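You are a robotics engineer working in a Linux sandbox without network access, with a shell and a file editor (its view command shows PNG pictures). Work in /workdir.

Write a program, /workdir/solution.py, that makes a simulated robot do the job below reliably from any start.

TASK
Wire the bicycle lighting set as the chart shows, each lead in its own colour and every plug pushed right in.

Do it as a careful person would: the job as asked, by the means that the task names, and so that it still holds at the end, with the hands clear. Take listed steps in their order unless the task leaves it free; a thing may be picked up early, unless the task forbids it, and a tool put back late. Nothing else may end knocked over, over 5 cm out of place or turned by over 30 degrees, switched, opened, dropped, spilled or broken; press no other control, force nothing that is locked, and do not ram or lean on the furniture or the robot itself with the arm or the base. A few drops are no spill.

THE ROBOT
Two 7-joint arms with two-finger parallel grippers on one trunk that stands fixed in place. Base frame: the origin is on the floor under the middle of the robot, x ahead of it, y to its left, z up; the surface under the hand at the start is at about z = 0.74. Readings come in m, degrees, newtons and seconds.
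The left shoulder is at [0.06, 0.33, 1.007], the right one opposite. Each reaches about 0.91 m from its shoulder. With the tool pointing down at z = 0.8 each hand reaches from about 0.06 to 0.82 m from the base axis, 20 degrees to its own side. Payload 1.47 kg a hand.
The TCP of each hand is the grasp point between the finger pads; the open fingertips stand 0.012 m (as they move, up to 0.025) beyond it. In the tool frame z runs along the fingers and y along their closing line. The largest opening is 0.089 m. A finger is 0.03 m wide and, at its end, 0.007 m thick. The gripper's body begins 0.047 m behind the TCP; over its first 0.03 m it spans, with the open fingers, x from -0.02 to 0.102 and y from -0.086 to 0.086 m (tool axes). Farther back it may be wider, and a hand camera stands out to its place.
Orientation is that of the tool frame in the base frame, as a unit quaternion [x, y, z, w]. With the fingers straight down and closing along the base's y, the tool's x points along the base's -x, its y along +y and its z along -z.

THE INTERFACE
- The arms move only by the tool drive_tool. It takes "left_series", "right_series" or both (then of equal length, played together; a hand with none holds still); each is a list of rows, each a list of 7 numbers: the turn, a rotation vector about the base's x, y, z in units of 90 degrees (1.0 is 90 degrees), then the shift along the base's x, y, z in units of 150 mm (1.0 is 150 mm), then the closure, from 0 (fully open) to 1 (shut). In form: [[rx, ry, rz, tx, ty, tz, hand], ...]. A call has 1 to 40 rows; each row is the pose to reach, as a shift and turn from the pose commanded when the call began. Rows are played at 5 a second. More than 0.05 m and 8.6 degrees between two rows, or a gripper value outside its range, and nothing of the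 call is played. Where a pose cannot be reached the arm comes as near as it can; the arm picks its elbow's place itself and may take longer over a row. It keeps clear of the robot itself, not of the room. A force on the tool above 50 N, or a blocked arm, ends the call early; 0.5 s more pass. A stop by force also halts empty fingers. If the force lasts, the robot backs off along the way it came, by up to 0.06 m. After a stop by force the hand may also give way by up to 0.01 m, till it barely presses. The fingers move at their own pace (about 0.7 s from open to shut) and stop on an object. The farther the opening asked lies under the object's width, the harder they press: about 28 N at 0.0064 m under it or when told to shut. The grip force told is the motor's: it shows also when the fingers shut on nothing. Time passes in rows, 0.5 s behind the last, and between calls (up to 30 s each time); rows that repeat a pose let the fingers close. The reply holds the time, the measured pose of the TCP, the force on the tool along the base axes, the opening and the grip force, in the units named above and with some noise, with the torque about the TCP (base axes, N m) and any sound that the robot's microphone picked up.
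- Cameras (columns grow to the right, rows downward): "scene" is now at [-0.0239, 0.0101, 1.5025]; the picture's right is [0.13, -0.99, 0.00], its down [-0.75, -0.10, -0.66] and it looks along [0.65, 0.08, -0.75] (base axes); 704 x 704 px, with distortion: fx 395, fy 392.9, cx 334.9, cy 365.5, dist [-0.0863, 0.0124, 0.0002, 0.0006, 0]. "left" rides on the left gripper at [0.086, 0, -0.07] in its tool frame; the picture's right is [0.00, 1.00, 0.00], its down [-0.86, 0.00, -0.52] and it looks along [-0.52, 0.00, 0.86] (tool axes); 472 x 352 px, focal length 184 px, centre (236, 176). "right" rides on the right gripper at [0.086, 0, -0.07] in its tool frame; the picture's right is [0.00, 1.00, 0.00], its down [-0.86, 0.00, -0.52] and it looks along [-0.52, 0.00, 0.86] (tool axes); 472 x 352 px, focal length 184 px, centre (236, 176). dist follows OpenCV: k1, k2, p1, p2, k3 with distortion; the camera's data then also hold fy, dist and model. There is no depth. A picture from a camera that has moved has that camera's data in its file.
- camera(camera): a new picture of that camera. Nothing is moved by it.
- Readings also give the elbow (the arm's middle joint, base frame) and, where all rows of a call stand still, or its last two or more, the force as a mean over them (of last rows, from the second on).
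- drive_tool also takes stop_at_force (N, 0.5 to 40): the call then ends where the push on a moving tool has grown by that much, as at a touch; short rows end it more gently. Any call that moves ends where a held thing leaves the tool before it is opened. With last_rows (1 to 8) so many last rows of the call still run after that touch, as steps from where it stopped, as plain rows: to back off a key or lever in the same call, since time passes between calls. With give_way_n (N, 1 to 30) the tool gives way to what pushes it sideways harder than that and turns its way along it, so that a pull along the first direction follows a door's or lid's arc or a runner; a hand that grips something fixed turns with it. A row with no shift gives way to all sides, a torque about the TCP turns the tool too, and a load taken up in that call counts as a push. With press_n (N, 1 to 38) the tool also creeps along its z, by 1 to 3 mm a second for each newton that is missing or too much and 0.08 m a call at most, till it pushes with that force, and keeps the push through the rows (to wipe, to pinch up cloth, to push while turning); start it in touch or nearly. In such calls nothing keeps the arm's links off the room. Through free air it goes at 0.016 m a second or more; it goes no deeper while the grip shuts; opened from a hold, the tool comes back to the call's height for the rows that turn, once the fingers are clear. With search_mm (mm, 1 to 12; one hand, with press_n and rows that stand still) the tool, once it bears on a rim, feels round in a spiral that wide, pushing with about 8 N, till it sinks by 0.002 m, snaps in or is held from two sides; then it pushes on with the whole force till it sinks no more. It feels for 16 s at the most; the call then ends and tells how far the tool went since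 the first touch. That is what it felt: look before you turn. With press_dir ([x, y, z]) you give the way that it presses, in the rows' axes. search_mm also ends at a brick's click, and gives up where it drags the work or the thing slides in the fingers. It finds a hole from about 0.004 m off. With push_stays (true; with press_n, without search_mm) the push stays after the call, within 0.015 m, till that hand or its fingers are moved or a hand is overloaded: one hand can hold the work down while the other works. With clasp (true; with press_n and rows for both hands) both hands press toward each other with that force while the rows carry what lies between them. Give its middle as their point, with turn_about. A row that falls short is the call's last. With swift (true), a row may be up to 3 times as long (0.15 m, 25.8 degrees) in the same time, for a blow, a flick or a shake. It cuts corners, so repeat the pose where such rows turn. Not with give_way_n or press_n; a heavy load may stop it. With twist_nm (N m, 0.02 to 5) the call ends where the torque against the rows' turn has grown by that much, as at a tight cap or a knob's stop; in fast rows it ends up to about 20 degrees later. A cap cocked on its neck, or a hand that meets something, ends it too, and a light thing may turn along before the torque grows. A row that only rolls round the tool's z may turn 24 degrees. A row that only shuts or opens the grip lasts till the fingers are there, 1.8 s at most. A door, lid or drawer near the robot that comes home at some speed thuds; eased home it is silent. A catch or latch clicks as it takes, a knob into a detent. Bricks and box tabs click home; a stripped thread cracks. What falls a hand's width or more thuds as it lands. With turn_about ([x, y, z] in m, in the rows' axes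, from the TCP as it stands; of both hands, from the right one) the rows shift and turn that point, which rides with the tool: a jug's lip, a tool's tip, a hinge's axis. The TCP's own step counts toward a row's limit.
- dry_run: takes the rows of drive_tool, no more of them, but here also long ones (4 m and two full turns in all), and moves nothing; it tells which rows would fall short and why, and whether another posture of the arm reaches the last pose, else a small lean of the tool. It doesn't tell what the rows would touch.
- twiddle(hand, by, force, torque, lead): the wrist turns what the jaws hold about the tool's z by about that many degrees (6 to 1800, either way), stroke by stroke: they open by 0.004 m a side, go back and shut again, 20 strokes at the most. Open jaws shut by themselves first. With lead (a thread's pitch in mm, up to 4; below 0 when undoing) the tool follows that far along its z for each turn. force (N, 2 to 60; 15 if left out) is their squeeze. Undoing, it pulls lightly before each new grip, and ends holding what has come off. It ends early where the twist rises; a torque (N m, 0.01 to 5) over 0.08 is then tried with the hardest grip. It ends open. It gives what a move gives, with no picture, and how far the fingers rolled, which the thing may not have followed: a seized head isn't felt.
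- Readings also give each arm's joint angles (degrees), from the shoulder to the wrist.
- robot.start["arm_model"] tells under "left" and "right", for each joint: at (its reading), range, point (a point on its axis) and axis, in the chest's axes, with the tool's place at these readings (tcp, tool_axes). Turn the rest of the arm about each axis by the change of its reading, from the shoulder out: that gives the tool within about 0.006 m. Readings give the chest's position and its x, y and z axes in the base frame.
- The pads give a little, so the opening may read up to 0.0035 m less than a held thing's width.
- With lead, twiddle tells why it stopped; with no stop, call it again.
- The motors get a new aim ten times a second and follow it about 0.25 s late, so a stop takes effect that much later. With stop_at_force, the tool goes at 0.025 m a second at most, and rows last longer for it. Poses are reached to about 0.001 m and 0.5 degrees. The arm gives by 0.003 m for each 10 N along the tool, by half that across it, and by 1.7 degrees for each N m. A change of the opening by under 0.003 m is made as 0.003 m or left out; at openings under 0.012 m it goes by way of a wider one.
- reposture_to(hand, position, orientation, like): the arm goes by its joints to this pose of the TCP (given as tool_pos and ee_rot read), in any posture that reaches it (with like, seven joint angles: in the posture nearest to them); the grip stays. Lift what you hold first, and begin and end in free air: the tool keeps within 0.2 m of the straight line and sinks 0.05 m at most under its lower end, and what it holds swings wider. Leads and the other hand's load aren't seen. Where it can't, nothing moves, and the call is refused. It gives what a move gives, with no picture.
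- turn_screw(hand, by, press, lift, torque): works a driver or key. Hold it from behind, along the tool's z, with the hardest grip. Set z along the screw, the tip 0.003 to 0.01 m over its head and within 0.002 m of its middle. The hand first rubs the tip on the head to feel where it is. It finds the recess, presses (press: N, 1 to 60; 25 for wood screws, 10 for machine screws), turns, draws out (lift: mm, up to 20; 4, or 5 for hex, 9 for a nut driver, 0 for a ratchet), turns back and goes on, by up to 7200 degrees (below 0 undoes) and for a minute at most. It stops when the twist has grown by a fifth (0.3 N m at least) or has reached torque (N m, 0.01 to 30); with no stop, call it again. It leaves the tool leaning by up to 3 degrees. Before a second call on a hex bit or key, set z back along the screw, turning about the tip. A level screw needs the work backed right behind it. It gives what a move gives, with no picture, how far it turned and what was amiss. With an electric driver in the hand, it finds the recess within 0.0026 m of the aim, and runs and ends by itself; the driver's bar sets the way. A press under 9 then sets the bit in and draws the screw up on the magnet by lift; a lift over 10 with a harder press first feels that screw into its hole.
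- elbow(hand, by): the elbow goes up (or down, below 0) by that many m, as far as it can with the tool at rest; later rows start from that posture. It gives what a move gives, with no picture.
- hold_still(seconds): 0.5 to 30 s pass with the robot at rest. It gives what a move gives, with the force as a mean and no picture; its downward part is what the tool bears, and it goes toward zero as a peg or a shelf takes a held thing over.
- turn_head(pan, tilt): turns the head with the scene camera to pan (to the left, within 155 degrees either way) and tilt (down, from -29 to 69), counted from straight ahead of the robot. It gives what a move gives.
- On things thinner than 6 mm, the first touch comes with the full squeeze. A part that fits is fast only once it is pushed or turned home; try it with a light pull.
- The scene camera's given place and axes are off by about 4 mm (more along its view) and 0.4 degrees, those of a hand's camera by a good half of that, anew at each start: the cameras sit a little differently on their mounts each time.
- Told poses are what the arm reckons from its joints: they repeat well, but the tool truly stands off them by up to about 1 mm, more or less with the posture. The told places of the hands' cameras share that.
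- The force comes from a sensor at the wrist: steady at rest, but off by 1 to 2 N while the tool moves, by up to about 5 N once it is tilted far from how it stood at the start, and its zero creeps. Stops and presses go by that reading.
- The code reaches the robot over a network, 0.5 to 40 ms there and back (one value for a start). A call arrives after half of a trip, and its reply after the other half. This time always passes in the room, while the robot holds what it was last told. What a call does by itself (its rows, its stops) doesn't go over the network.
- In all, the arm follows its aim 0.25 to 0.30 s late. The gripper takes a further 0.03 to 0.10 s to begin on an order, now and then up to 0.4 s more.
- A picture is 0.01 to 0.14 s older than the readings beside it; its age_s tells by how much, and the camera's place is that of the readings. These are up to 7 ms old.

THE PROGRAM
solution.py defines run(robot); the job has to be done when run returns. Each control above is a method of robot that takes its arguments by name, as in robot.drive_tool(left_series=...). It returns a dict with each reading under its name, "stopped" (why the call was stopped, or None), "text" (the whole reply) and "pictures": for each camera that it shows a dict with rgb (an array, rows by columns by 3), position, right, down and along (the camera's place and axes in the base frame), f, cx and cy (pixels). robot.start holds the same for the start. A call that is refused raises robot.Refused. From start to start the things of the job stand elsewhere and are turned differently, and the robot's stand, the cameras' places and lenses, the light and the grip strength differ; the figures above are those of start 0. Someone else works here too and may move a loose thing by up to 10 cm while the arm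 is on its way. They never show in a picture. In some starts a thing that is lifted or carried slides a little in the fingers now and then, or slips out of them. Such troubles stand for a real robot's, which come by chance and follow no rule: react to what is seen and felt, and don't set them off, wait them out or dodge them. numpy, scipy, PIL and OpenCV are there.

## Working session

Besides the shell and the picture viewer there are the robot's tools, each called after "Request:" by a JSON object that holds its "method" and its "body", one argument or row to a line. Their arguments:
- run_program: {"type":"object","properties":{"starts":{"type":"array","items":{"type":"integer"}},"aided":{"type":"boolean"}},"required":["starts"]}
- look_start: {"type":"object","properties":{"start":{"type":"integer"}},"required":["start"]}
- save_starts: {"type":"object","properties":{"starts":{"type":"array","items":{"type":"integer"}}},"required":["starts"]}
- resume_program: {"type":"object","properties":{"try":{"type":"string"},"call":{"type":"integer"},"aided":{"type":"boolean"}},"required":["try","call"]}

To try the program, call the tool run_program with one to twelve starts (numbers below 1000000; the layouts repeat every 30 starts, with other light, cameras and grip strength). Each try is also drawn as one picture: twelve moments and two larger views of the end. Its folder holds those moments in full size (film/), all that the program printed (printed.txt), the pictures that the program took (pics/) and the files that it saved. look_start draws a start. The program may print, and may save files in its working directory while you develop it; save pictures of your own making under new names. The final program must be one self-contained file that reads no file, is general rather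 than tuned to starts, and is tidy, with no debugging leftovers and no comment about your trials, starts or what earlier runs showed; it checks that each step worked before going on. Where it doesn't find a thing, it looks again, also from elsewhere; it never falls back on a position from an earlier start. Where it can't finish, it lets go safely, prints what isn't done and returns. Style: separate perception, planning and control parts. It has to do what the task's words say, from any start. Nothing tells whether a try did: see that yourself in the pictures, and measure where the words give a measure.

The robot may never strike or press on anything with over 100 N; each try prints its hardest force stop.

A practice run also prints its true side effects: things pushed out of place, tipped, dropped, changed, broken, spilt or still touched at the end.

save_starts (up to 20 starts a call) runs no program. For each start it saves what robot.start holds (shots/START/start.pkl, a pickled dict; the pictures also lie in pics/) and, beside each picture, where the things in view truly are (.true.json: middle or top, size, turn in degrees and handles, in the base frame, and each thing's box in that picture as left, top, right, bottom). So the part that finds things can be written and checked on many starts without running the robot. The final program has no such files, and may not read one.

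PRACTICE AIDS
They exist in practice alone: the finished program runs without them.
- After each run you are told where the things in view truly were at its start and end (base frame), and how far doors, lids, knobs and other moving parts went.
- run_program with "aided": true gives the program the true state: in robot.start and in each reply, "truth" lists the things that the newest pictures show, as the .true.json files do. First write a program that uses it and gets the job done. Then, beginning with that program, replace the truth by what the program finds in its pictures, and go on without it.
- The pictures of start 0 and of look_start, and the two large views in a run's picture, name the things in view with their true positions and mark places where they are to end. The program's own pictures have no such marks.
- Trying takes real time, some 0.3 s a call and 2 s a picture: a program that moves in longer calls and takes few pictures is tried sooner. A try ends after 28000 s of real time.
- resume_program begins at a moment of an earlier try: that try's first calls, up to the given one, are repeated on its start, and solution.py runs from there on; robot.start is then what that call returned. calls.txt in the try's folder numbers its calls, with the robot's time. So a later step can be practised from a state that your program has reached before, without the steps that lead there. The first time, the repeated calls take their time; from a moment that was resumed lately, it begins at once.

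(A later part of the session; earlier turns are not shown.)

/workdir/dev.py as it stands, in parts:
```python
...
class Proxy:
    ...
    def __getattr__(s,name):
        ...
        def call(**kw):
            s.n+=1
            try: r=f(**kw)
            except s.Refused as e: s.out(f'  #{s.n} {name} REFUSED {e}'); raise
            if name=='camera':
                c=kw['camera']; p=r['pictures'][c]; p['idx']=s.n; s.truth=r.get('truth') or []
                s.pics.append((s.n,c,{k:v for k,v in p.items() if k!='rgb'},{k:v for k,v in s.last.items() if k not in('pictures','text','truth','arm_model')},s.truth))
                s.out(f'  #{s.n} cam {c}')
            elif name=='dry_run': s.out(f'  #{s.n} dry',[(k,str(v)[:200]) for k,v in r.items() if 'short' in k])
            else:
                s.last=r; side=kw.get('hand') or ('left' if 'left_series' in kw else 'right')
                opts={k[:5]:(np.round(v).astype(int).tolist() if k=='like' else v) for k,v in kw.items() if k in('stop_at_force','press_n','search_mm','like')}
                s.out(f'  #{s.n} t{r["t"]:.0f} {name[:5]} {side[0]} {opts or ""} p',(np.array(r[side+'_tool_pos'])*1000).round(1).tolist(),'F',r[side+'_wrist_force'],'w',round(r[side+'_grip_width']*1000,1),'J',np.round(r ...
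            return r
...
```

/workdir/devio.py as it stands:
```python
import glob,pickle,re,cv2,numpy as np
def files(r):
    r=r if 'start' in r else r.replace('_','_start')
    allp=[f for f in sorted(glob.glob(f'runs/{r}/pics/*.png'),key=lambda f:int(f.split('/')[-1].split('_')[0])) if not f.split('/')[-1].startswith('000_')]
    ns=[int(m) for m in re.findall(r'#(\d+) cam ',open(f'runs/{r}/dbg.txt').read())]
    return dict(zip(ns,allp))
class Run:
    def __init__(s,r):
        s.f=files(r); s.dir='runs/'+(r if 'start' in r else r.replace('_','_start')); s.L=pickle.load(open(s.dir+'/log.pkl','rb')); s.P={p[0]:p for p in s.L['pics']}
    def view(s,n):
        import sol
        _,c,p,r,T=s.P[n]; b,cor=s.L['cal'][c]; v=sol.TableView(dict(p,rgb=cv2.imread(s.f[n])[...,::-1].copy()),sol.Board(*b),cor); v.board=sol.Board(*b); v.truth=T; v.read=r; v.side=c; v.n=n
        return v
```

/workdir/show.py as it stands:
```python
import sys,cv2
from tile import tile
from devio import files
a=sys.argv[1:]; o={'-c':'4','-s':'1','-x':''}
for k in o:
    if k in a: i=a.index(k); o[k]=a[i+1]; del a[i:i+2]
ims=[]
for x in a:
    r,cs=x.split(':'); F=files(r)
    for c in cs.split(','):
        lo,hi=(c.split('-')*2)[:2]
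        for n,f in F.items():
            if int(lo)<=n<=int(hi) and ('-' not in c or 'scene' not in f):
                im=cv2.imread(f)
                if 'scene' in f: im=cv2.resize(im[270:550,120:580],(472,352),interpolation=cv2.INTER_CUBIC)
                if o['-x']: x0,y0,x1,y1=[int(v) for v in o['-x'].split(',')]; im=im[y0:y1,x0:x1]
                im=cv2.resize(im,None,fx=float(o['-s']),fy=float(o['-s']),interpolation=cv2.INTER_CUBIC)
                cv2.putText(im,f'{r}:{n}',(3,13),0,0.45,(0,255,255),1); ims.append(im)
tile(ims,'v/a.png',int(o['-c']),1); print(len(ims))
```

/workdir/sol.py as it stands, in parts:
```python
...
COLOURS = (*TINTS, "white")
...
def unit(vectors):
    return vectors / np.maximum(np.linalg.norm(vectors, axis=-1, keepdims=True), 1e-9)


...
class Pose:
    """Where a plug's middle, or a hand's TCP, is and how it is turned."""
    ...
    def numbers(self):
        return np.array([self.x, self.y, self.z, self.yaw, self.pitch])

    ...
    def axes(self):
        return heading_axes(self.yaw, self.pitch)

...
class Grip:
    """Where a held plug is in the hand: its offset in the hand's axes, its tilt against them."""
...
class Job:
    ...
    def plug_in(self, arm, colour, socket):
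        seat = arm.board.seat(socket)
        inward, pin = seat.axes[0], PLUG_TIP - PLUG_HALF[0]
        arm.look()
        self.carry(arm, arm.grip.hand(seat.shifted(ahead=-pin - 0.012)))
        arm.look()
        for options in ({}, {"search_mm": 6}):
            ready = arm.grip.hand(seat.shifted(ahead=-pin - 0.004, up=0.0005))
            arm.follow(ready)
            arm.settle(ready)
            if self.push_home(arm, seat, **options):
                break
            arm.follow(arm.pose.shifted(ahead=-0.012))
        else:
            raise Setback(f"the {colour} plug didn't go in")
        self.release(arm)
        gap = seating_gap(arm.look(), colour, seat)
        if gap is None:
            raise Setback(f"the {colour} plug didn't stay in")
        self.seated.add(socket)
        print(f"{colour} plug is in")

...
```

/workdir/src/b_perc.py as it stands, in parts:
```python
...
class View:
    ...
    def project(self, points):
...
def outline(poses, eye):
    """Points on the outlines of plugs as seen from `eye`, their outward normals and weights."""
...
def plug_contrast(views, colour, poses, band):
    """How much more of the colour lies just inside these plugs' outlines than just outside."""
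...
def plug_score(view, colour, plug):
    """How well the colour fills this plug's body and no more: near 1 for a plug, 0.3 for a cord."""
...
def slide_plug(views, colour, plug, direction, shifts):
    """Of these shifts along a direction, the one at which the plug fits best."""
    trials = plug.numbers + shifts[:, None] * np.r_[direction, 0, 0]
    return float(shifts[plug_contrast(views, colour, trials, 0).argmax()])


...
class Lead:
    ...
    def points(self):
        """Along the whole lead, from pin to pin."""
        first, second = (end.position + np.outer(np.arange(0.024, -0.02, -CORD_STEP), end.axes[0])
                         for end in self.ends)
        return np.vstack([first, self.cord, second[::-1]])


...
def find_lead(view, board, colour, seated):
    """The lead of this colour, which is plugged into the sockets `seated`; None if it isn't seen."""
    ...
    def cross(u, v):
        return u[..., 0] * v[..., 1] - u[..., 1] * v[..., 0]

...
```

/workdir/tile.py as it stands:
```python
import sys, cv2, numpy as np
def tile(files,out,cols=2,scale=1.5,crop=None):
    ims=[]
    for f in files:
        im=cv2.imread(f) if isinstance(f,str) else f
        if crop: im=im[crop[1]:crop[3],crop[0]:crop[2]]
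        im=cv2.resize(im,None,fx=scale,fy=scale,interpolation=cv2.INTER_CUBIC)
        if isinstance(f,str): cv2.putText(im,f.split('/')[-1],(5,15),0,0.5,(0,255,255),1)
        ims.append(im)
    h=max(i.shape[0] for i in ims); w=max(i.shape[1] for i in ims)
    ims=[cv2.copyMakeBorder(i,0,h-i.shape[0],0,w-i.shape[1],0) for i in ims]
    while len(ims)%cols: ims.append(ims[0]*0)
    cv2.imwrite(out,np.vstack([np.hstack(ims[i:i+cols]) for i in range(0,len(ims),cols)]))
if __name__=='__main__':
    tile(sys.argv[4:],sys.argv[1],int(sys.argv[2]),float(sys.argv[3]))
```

View /workdir/runs/009_start3/film.png

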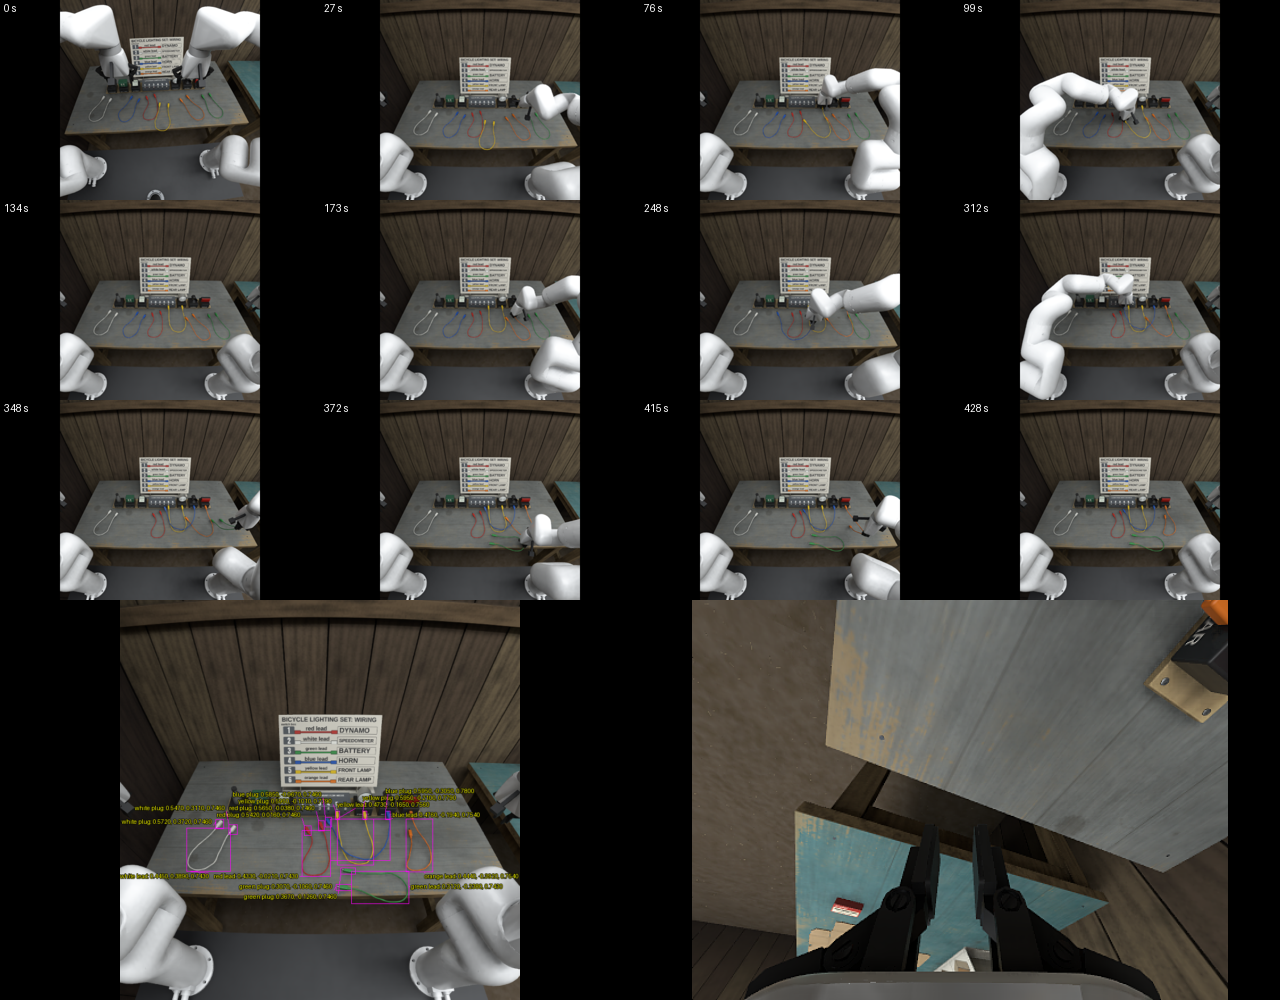

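```bash
cd /workdir; python show.py 009_3:202,217,219,221,226,228,230,236,251,253,255,259,261,263,269 -c 4; grep -n '#18[5-9] \|#19[0-6] \|gap\|plug is' runs/008_start3/dbg.txt | tail -22 | head -16| cut -c1-200; python - <<'EOF'
import pickle
L=pickle.load(open('/workdir/runs/009_start3/log.pkl','rb'))
for n,c,p,r,T in L['pics']:
    print(n,c,[t['centre'] for t in T if t['name']=='blue plug'])
EOF
```

```text
15
280:  #187 t307 drive l  p [575.6, -66.2, 804.7] F [-0.3, -0.1, 0.4] w 13.3 J [18, 46, 27, -125]  
281:  #188 t309 drive l {'press_n': 10} p [584.1, -67.2, 803.5] F [-10.0, 2.6, 2.4] w 12.9 J [19, 48, 27, -127]  
282:  #189 t312 drive l {'press_n': 32} p [591.6, -67.8, 804.4] F [-32.2, 11.8, 11.2] w 13.3 J [19, 50, 27, -128] snap 
283:  #190 t313 drive l  p [591.1, -67.4, 804.1] F [-12.8, 3.9, 3.8] w 13.3 J [19, 49, 27, -128]  
284:  #191 t314 drive l  p [591.0, -67.4, 804.0] F [-4.7, 0.3, 1.0] w 13.3 J [19, 49, 27, -127]  
285:  #192 t316 drive l  p [590.9, -67.3, 803.9] F [-3.1, -0.4, 0.0] w 13.3 J [19, 48, 27, -127]  
286:  #193 t317 drive l  p [590.8, -67.3, 803.9] F [-1.5, -1.8, -1.4] w 13.3 J [18, 48, 27, -127]  
288:  #194 t318 drive l  p [591.6, -66.4, 805.0] F [-0.1, 0.3, 0.1] w 21.1 J [18, 48, 27, -127]  
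289:  #195 t320 drive l  p [591.6, -65.8, 864.6] F [-0.1, -0.2, 0.3] w 21.1 J [18, 43, 29, -129]  
290:  #196 cam left
291:seating_gap [V196, blue, (594.9,-66.3,780.0 y-0.1 p0.0)] -> 0.0005 
292:>>> blue plug is in
334:seating_gap [V225, red, (595.2,300.7,780.0 y-0.1 p0.0)] -> -0.00025 
335:>>> red plug is in
377:seating_gap [V254, red, (593.0,35.5,780.0 y0.1 p0.0)] -> -0.00075 
378:>>> red plug is in
202 scene [[0.588, -0.074, 0.773], [0.595, -0.305, 0.78]]
206 right [[0.588, -0.074, 0.773], [0.595, -0.305, 0.78]]
208 right [[0.588, -0.074, 0.773], [0.595, -0.305, 0.78]]
210 right [[0.588, -0.074, 0.773], [0.595, -0.305, 0.78]]
213 right [[0.588, -0.074, 0.773], [0.595, -0.305, 0.78]]
215 right [[0.588, -0.074, 0.773], [0.595, -0.305, 0.78]]
217 scene [[0.588, -0.074, 0.773], [0.595, -0.305, 0.78]]
219 scene [[0.588, -0.074, 0.773], [0.595, -0.305, 0.78]]
221 scene [[0.588, -0.074, 0.773], [0.595, -0.305, 0.78]]
222 right [[0.588, -0.074, 0.773], [0.595, -0.305, 0.78]]
226 scene [[0.588, -0.074, 0.773], [0.595, -0.305, 0.78]]
228 scene [[0.588, -0.074, 0.773], [0.595, -0.305, 0.78]]
230 scene [[0.588, -0.074, 0.773], [0.595, -0.305, 0.78]]
233 right [[0.588, -0.074, 0.773], [0.595, -0.305, 0.78]]
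236 scene [[0.588, -0.074, 0.773], [0.595, -0.305, 0.78]]
240 right [[0.588, -0.074, 0.773], [0.595, -0.305, 0.78]]
242 right [[0.588, -0.074, 0.773], [0.595, -0.305, 0.78]]
244 right [[0.588, -0.074, 0.773], [0.595, -0.305, 0.78]]
247 right [[0.588, -0.074, 0.773], [0.595, -0.305, 0.78]]
249 right [[0.588, -0.074, 0.773], [0.595, -0.305, 0.78]]
251 scene [[0.588, -0.074, 0.773], [0.595, -0.305, 0.78]]
253 scene [[0.588, -0.074, 0.772], [0.595, -0.305, 0.78]]
255 scene [[0.585, -0.067, 0.746], [0.595, -0.305, 0.78]]
256 right [[0.585, -0.067, 0.746], [0.595, -0.305, 0.78]]
259 scene [[0.585, -0.067, 0.746], [0.595, -0.305, 0.78]]
261 scene [[0.585, -0.067, 0.746], [0.595, -0.305, 0.78]]
263 scene [[0.585, -0.067, 0.746], [0.595, -0.305, 0.78]]
266 right [[0.585, -0.067, 0.746], [0.595, -0.305, 0.78]]
269 scene [[0.585, -0.067, 0.746], [0.595, -0.305, 0.78]]
```

View /workdir/v/a.png

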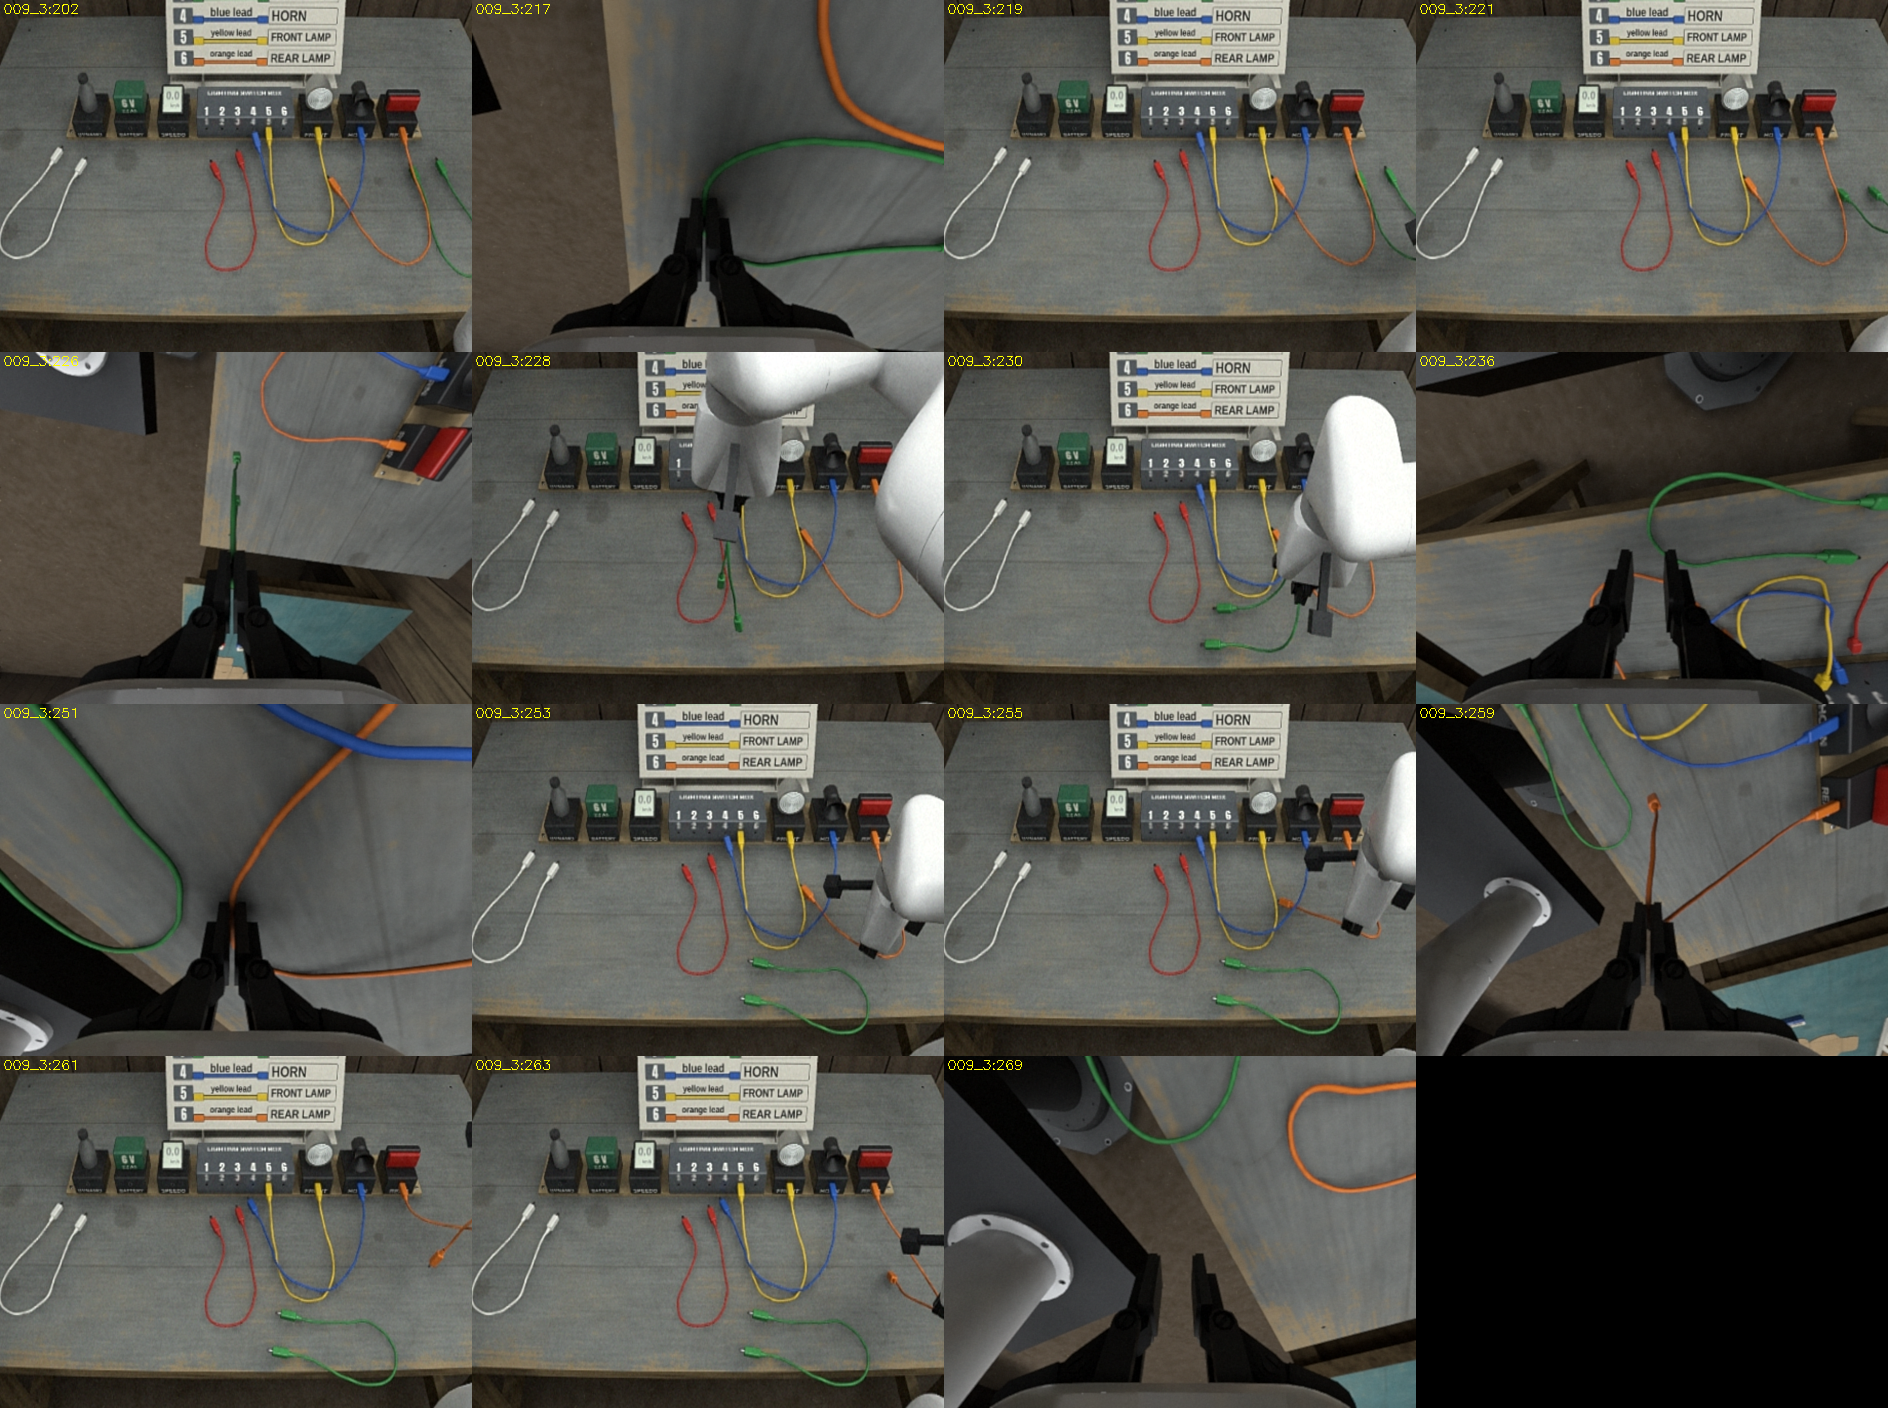

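```bash
cd /workdir; python - <<'EOF'
s=open('devio.py').read()
s=s.replace("    return dict(zip(ns,allp))","    return dict(zip(ns[::-1],allp[::-1]).__iter__()) and dict(sorted(zip(ns[::-1],allp[::-1])))")
s=s.replace("dict(zip(ns[::-1],allp[::-1]).__iter__()) and ","")
open('devio.py','w').write(s)
EOF
cat > t6.py <<'EOF'
from t5 import *
import pickle
S=[]
for r,n in (('008_3',33),('008_0',33),('008_12',33),('008_22',33),('009_3',236)):
    v=Run(r).view(n)
    for c in (COLOURS if n==33 else ['green']):
        L=find_lead(v,v.board,c,[]); P=L.points[:,:2]; s=np.r_[0,np.cumsum(np.linalg.norm(np.diff(P,axis=0),axis=1))]
        mid=(L.ends[0].position+L.ends[1].position)[:2]/2; f=unit(L.ends[0].axes[0]+L.ends[1].axes[0])[:2]; R=np.array([f,[-f[1],f[0]]])
        Q=(P-mid)@R.T
        if Q[0,1]<0: Q=Q[::-1]; s=s[-1]-s[::-1]
        t=np.linspace(0,s[-1],23); S.append(np.c_[np.interp(t,s,Q[:,0]),np.interp(t,s,Q[:,1])]); print(round(s[-1],3),end=' ')
S=np.array(S); print(); print(np.c_[np.median(S,0),S.std(0),S[-1]].round(3))
st=pickle.load(open('shots/3/start.pkl','rb')); m=st['arm_model']['left']; print(m['range'],m['axis'][0],m['point'][0],st['arm_model']['right']['range'],st['arm_model']['right']['axis'][0])
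print([ (np.round(pickle.load(open(f'shots/{i}/start.pkl','rb'))['chest axes'][2],4).tolist()) for i in range(0,30,6)])
EOF
python t6.py; for r in 0 12 22 3; do grep -A3 "'press_n': 10" runs/008_start$r/dbg.txt | python -c "
import sys,re
L=sys.stdin.read().split('--')
for b in L:
    x=[float(v) for v in re.findall(r' p \[([\d.]+),',b)]
    if 'snap' in b and len(x)>2: print(round(x[-1]-x[0],1),end=' ')
print()"; done
```

```text
0.524 0.524 0.524 0.525 0.524 0.527 0.524 0.525 0.525 0.524 0.525 0.525 0.525 0.533 0.533 0.532 0.531 0.524 0.519 0.524 0.525 0.524 0.519 0.527 0.525 
[[ 0.024  0.033  0.001  0.001  0.028  0.033]
 [ 0.     0.033  0.001  0.     0.004  0.032]
 [-0.024  0.033  0.001  0.001 -0.02   0.03 ]
 [-0.048  0.034  0.001  0.002 -0.043  0.03 ]
 [-0.071  0.037  0.002  0.003 -0.067  0.035]
 [-0.094  0.043  0.002  0.004 -0.09   0.042]
 [-0.117  0.049  0.003  0.007 -0.113  0.047]
 [-0.141  0.052  0.004  0.009 -0.137  0.05 ]
 [-0.164  0.05   0.004  0.012 -0.16   0.05 ]
 [-0.187  0.041  0.004  0.013 -0.182  0.041]
 [-0.201  0.024  0.004  0.013 -0.2    0.026]
 [-0.207  0.001  0.003  0.014 -0.207  0.003]
 [-0.201 -0.021  0.003  0.013 -0.203 -0.02 ]
 [-0.184 -0.039  0.002  0.013 -0.189 -0.039]
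 [-0.164 -0.05   0.002  0.012 -0.168 -0.05 ]
 [-0.141 -0.053  0.002  0.01  -0.144 -0.052]
 [-0.117 -0.048  0.002  0.008 -0.121 -0.045]
 [-0.094 -0.042  0.002  0.005 -0.098 -0.041]
 [-0.071 -0.037  0.001  0.003 -0.075 -0.035]
 [-0.047 -0.033  0.001  0.001 -0.051 -0.031]
 [-0.024 -0.033  0.001  0.001 -0.028 -0.031]
 [ 0.    -0.033  0.001  0.    -0.004 -0.032]
 [ 0.024 -0.033  0.001  0.001  0.02  -0.033]]
[[-175.0, 175.0], [-116.0, 118.0], [-175.0, 175.0], [-3.0, 181.0], [-175.0, 175.0], [-95.0, 178.0], [-175.0, 175.0]] [0.0, 0.0, -1.0] [0.06, 0.33, 0.0] [[-175.0, 175.0], [-116.0, 118.0], [-175.0, 175.0], [-3.0, 181.0], [-175.0, 175.0], [-95.0, 178.0], [-175.0, 175.0]] [0.0, 0.0, 1.0]
[[0.0, 0.0, 1.0], [0.0, 0.0, 1.0], [0.0, 0.0, 1.0], [0.0, 0.0, 1.0], [0.0, 0.0, 1.0]]
4.3 6.3 4.8 7.3 7.4 
6.5 6.0 6.0 7.5 6.6 8.0 8.3 8.3 6.5 
5.4 5.0 5.2 6.3 5.0 7.2 6.8 3.3 6.0 6.2 
7.0 6.1 6.5 6.5 6.9 4.8 5.0 6.8 4.4 
```

```bash
cd /workdir; cat > t7.py <<'EOF'
from t5 import *
ims=[]
for r in ('008_0','008_12','008_22','008_3'):
    R=Run(r); txt=open(R.dir+'/dbg.txt').read()
    for m in re.finditer(r'plug_in \[, (\w+), (\w+), (\d+)\]',txt):
        seg=txt[m.end():]; n0=int(re.search(r'#(\d+) cam',seg).group(1)); g=[g for g in R.L['grips'] if g[0]==n0][0]
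        n=int(re.findall(r'#(\d+) cam',seg)[1]); v=R.view(n); 
        if v.side=='scene': continue
        side=v.side; q=v.read[side+'_ee_rot']; f=-Rotation.from_quat(q).as_matrix()[:,0]
        hand=Pose(*v.read[side+'_tool_pos'],np.degrees(np.arctan2(f[1],f[0])),np.degrees(np.arcsin(f[2])))
        plug=Grip(*g[2]).plug(hand); c=m.group(2)
        sight=unit(plug.position-v.position); perp=np.cross(sight,plug.axes[1]); 
        d=slide_plug([v],c,plug,perp,np.arange(-.008,.008,.00025))
        ok='snap' in seg[:seg.index('push_home')] if 'push_home' in seg else None
        print(r,n,c,round(d*1000,1),round(plug_score(v,c,plug),2),round(plug_contrast([v],c,plug.numbers[None],0)[0],2),ok)
        im=cv2.resize(v.rgb[130:300,186:286,::-1],None,fx=2,fy=2,interpolation=cv2.INTER_CUBIC); im=cv2.convertScaleAbs(im,alpha=1.5)
        for p in v.project(outline(plug.numbers[None],v.position)[0][0]): cv2.circle(im,(int((p[0]-186+.5)*2),int((p[1]-130+.5)*2)),1,(255,0,255),-1)
        cv2.putText(im,f'{r}:{n} {d*1000:.1f}',(3,12),0,.45,(0,255,255),1); ims.append(im)
tile(ims,'v/a.png',9,1)
EOF
python t7.py | column -c 200
```

```text
bash: column: command not found
Traceback (most recent call last):
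  File "/workdir/t7.py", line 7, in <module>
    n=int(re.findall(r'#(\d+) cam',seg)[1]); v=R.view(n);
          ~~~~~~~~~~~~~~~~~~~~~~~~~~~~~^^^
IndexError: list index out of range
Exception ignored on flushing sys.stdout:
BrokenPipeError: [Errno 32] Broken pipe
```

View /workdir/v/a.png

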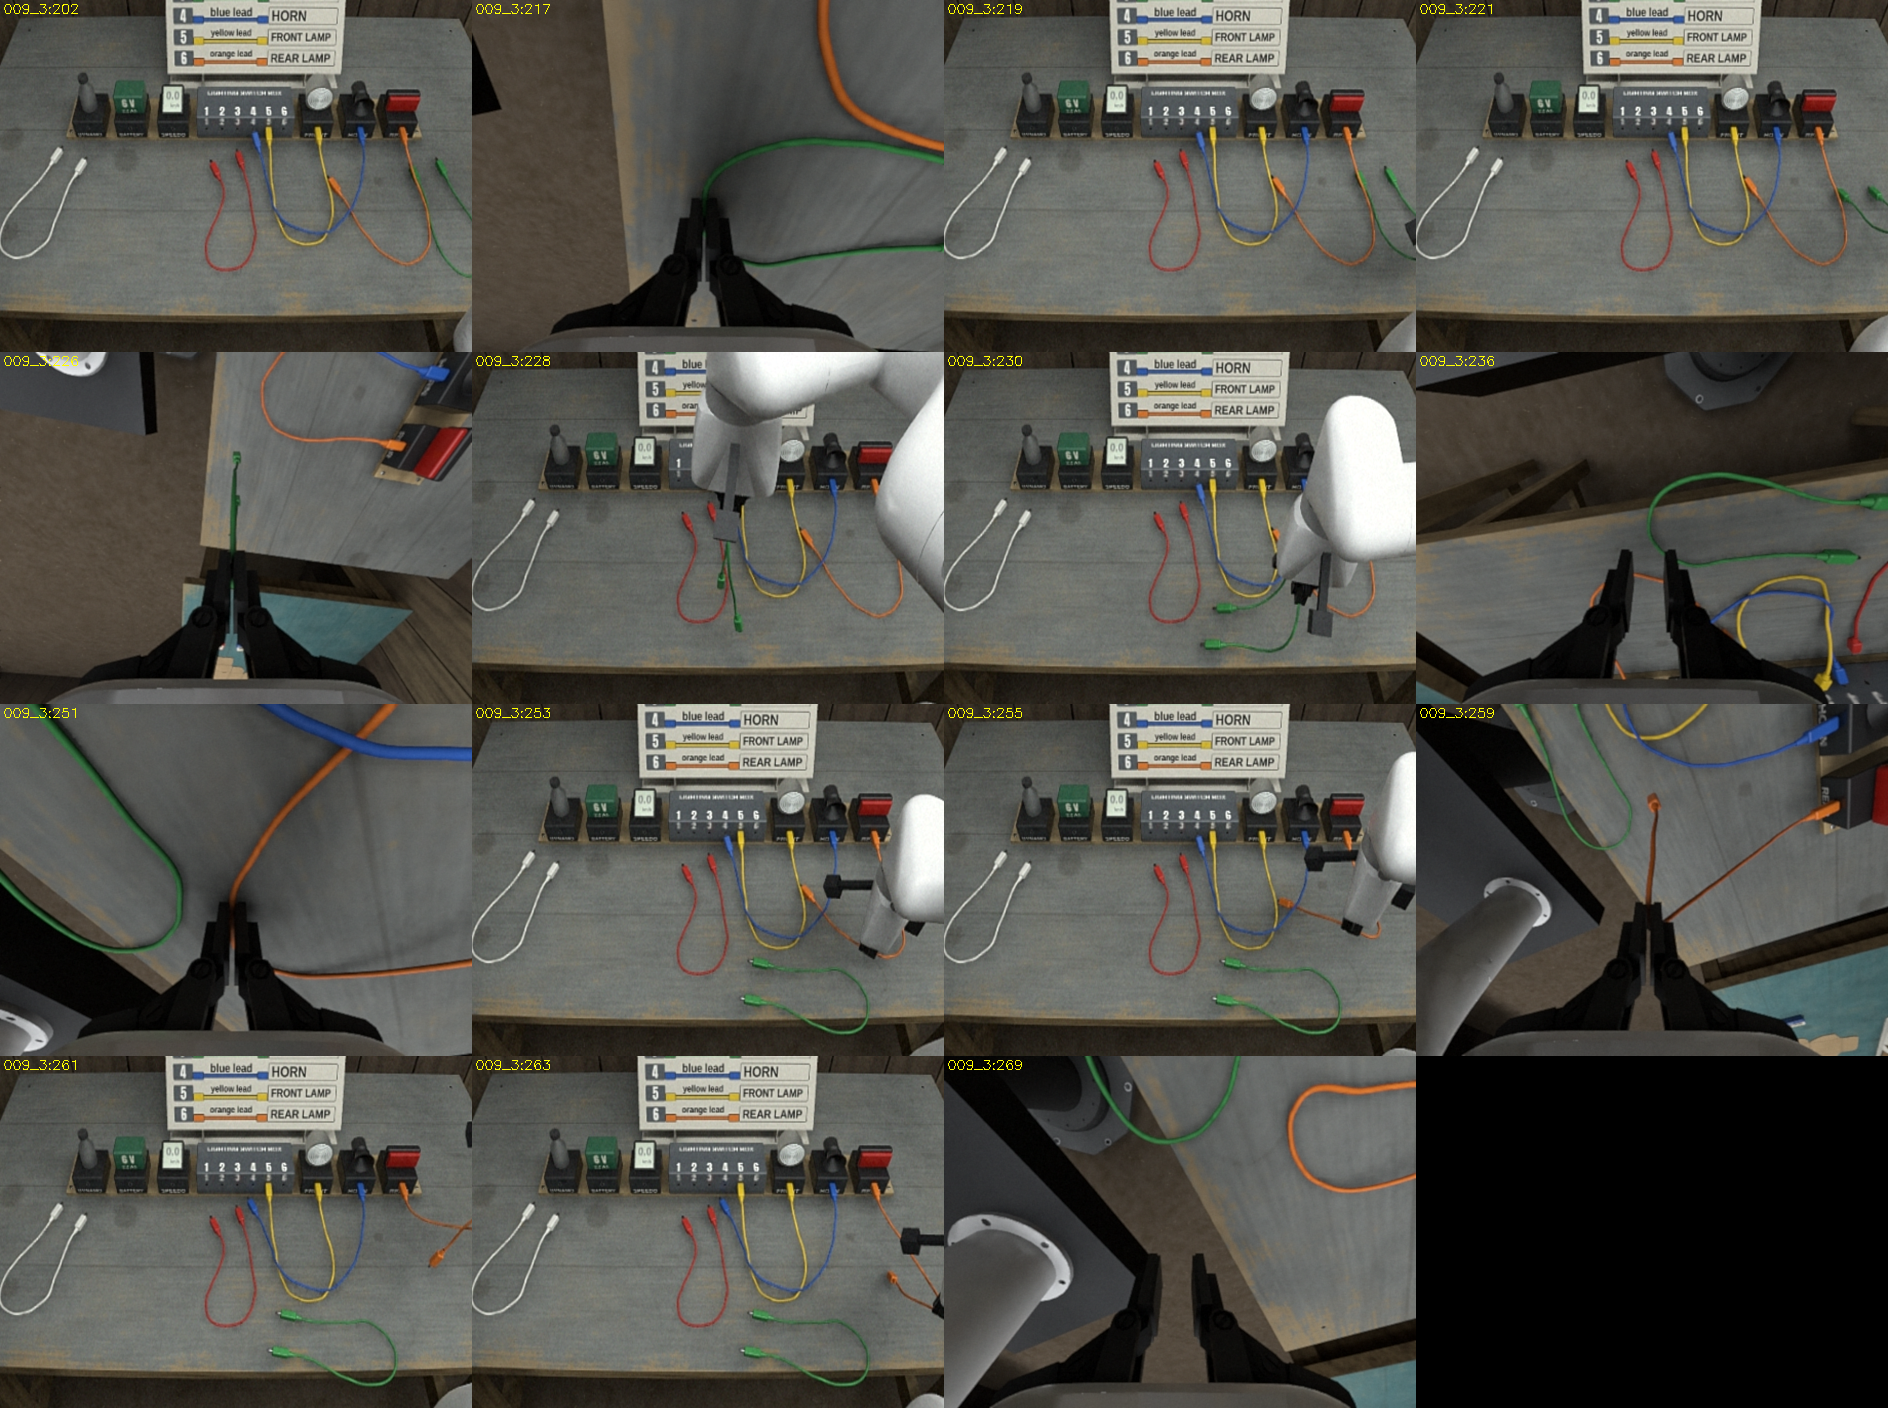

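```bash
cd /workdir; sed -i "s/        n=int(re.findall(r'#(\\\\d+) cam',seg)\[1\]); v=R.view(n); /        ns=re.findall(r'#(\\\\d+) cam',seg)\n        if len(ns)<2: continue\n        n=int(ns[1]); v=R.view(n)/" t7.py; python t7.py | paste - - - 
```

```text
008_0 49 orange 0.5 0.49 0.36 True	008_0 78 orange 0.3 0.55 0.34 True	008_0 108 yellow -1.5 0.52 0.37 True
008_0 137 yellow 0.0 0.49 0.33 True	008_0 199 red -0.7 0.42 0.33 True	008_0 227 red -1.7 0.85 0.46 False
008_12 49 yellow -0.2 0.46 0.2 True	008_12 78 yellow -3.7 0.61 0.22 True	008_12 107 orange -5.7 0.49 0.15 True
008_12 178 blue 0.5 0.67 0.17 False	008_12 219 red 0.8 0.62 0.2 True	008_12 313 blue 1.0 0.45 0.17 True
008_12 345 white -4.7 0.22 0.17 True	008_12 374 white -3.0 0.23 0.08 True	008_12 442 green 0.8 0.51 0.22 True
008_12 471 green 0.3 0.57 0.18 True	008_22 49 yellow 0.3 0.42 0.17 True	008_22 78 yellow -0.5 0.49 0.27 True
008_22 107 orange -3.7 0.48 0.22 True	008_22 136 orange 5.8 0.48 0.14 True	008_22 164 blue 5.8 0.39 0.08 True
008_22 193 blue 1.0 0.58 0.36 True	008_22 222 red 0.3 0.48 0.38 True	008_22 251 red 0.8 0.69 0.43 True
008_22 324 green 0.8 0.54 0.35 True	008_22 353 green -2.7 0.52 0.13 True	008_3 49 yellow 1.3 0.53 0.34 True
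008_3 78 yellow -0.7 0.6 0.3 True	008_3 120 orange -0.2 0.49 0.37 True	008_3 157 blue 0.5 0.4 0.32 True
008_3 186 blue -1.7 0.62 0.3 True	008_3 215 red -0.5 0.42 0.35 True	008_3 244 red -1.5 0.63 0.39 True
008_3 324 green -0.7 0.44 0.3 True	008_3 353 green -2.7 0.78 0.23 False	008_3 395 green 0.3 0.54 0.37 True
```

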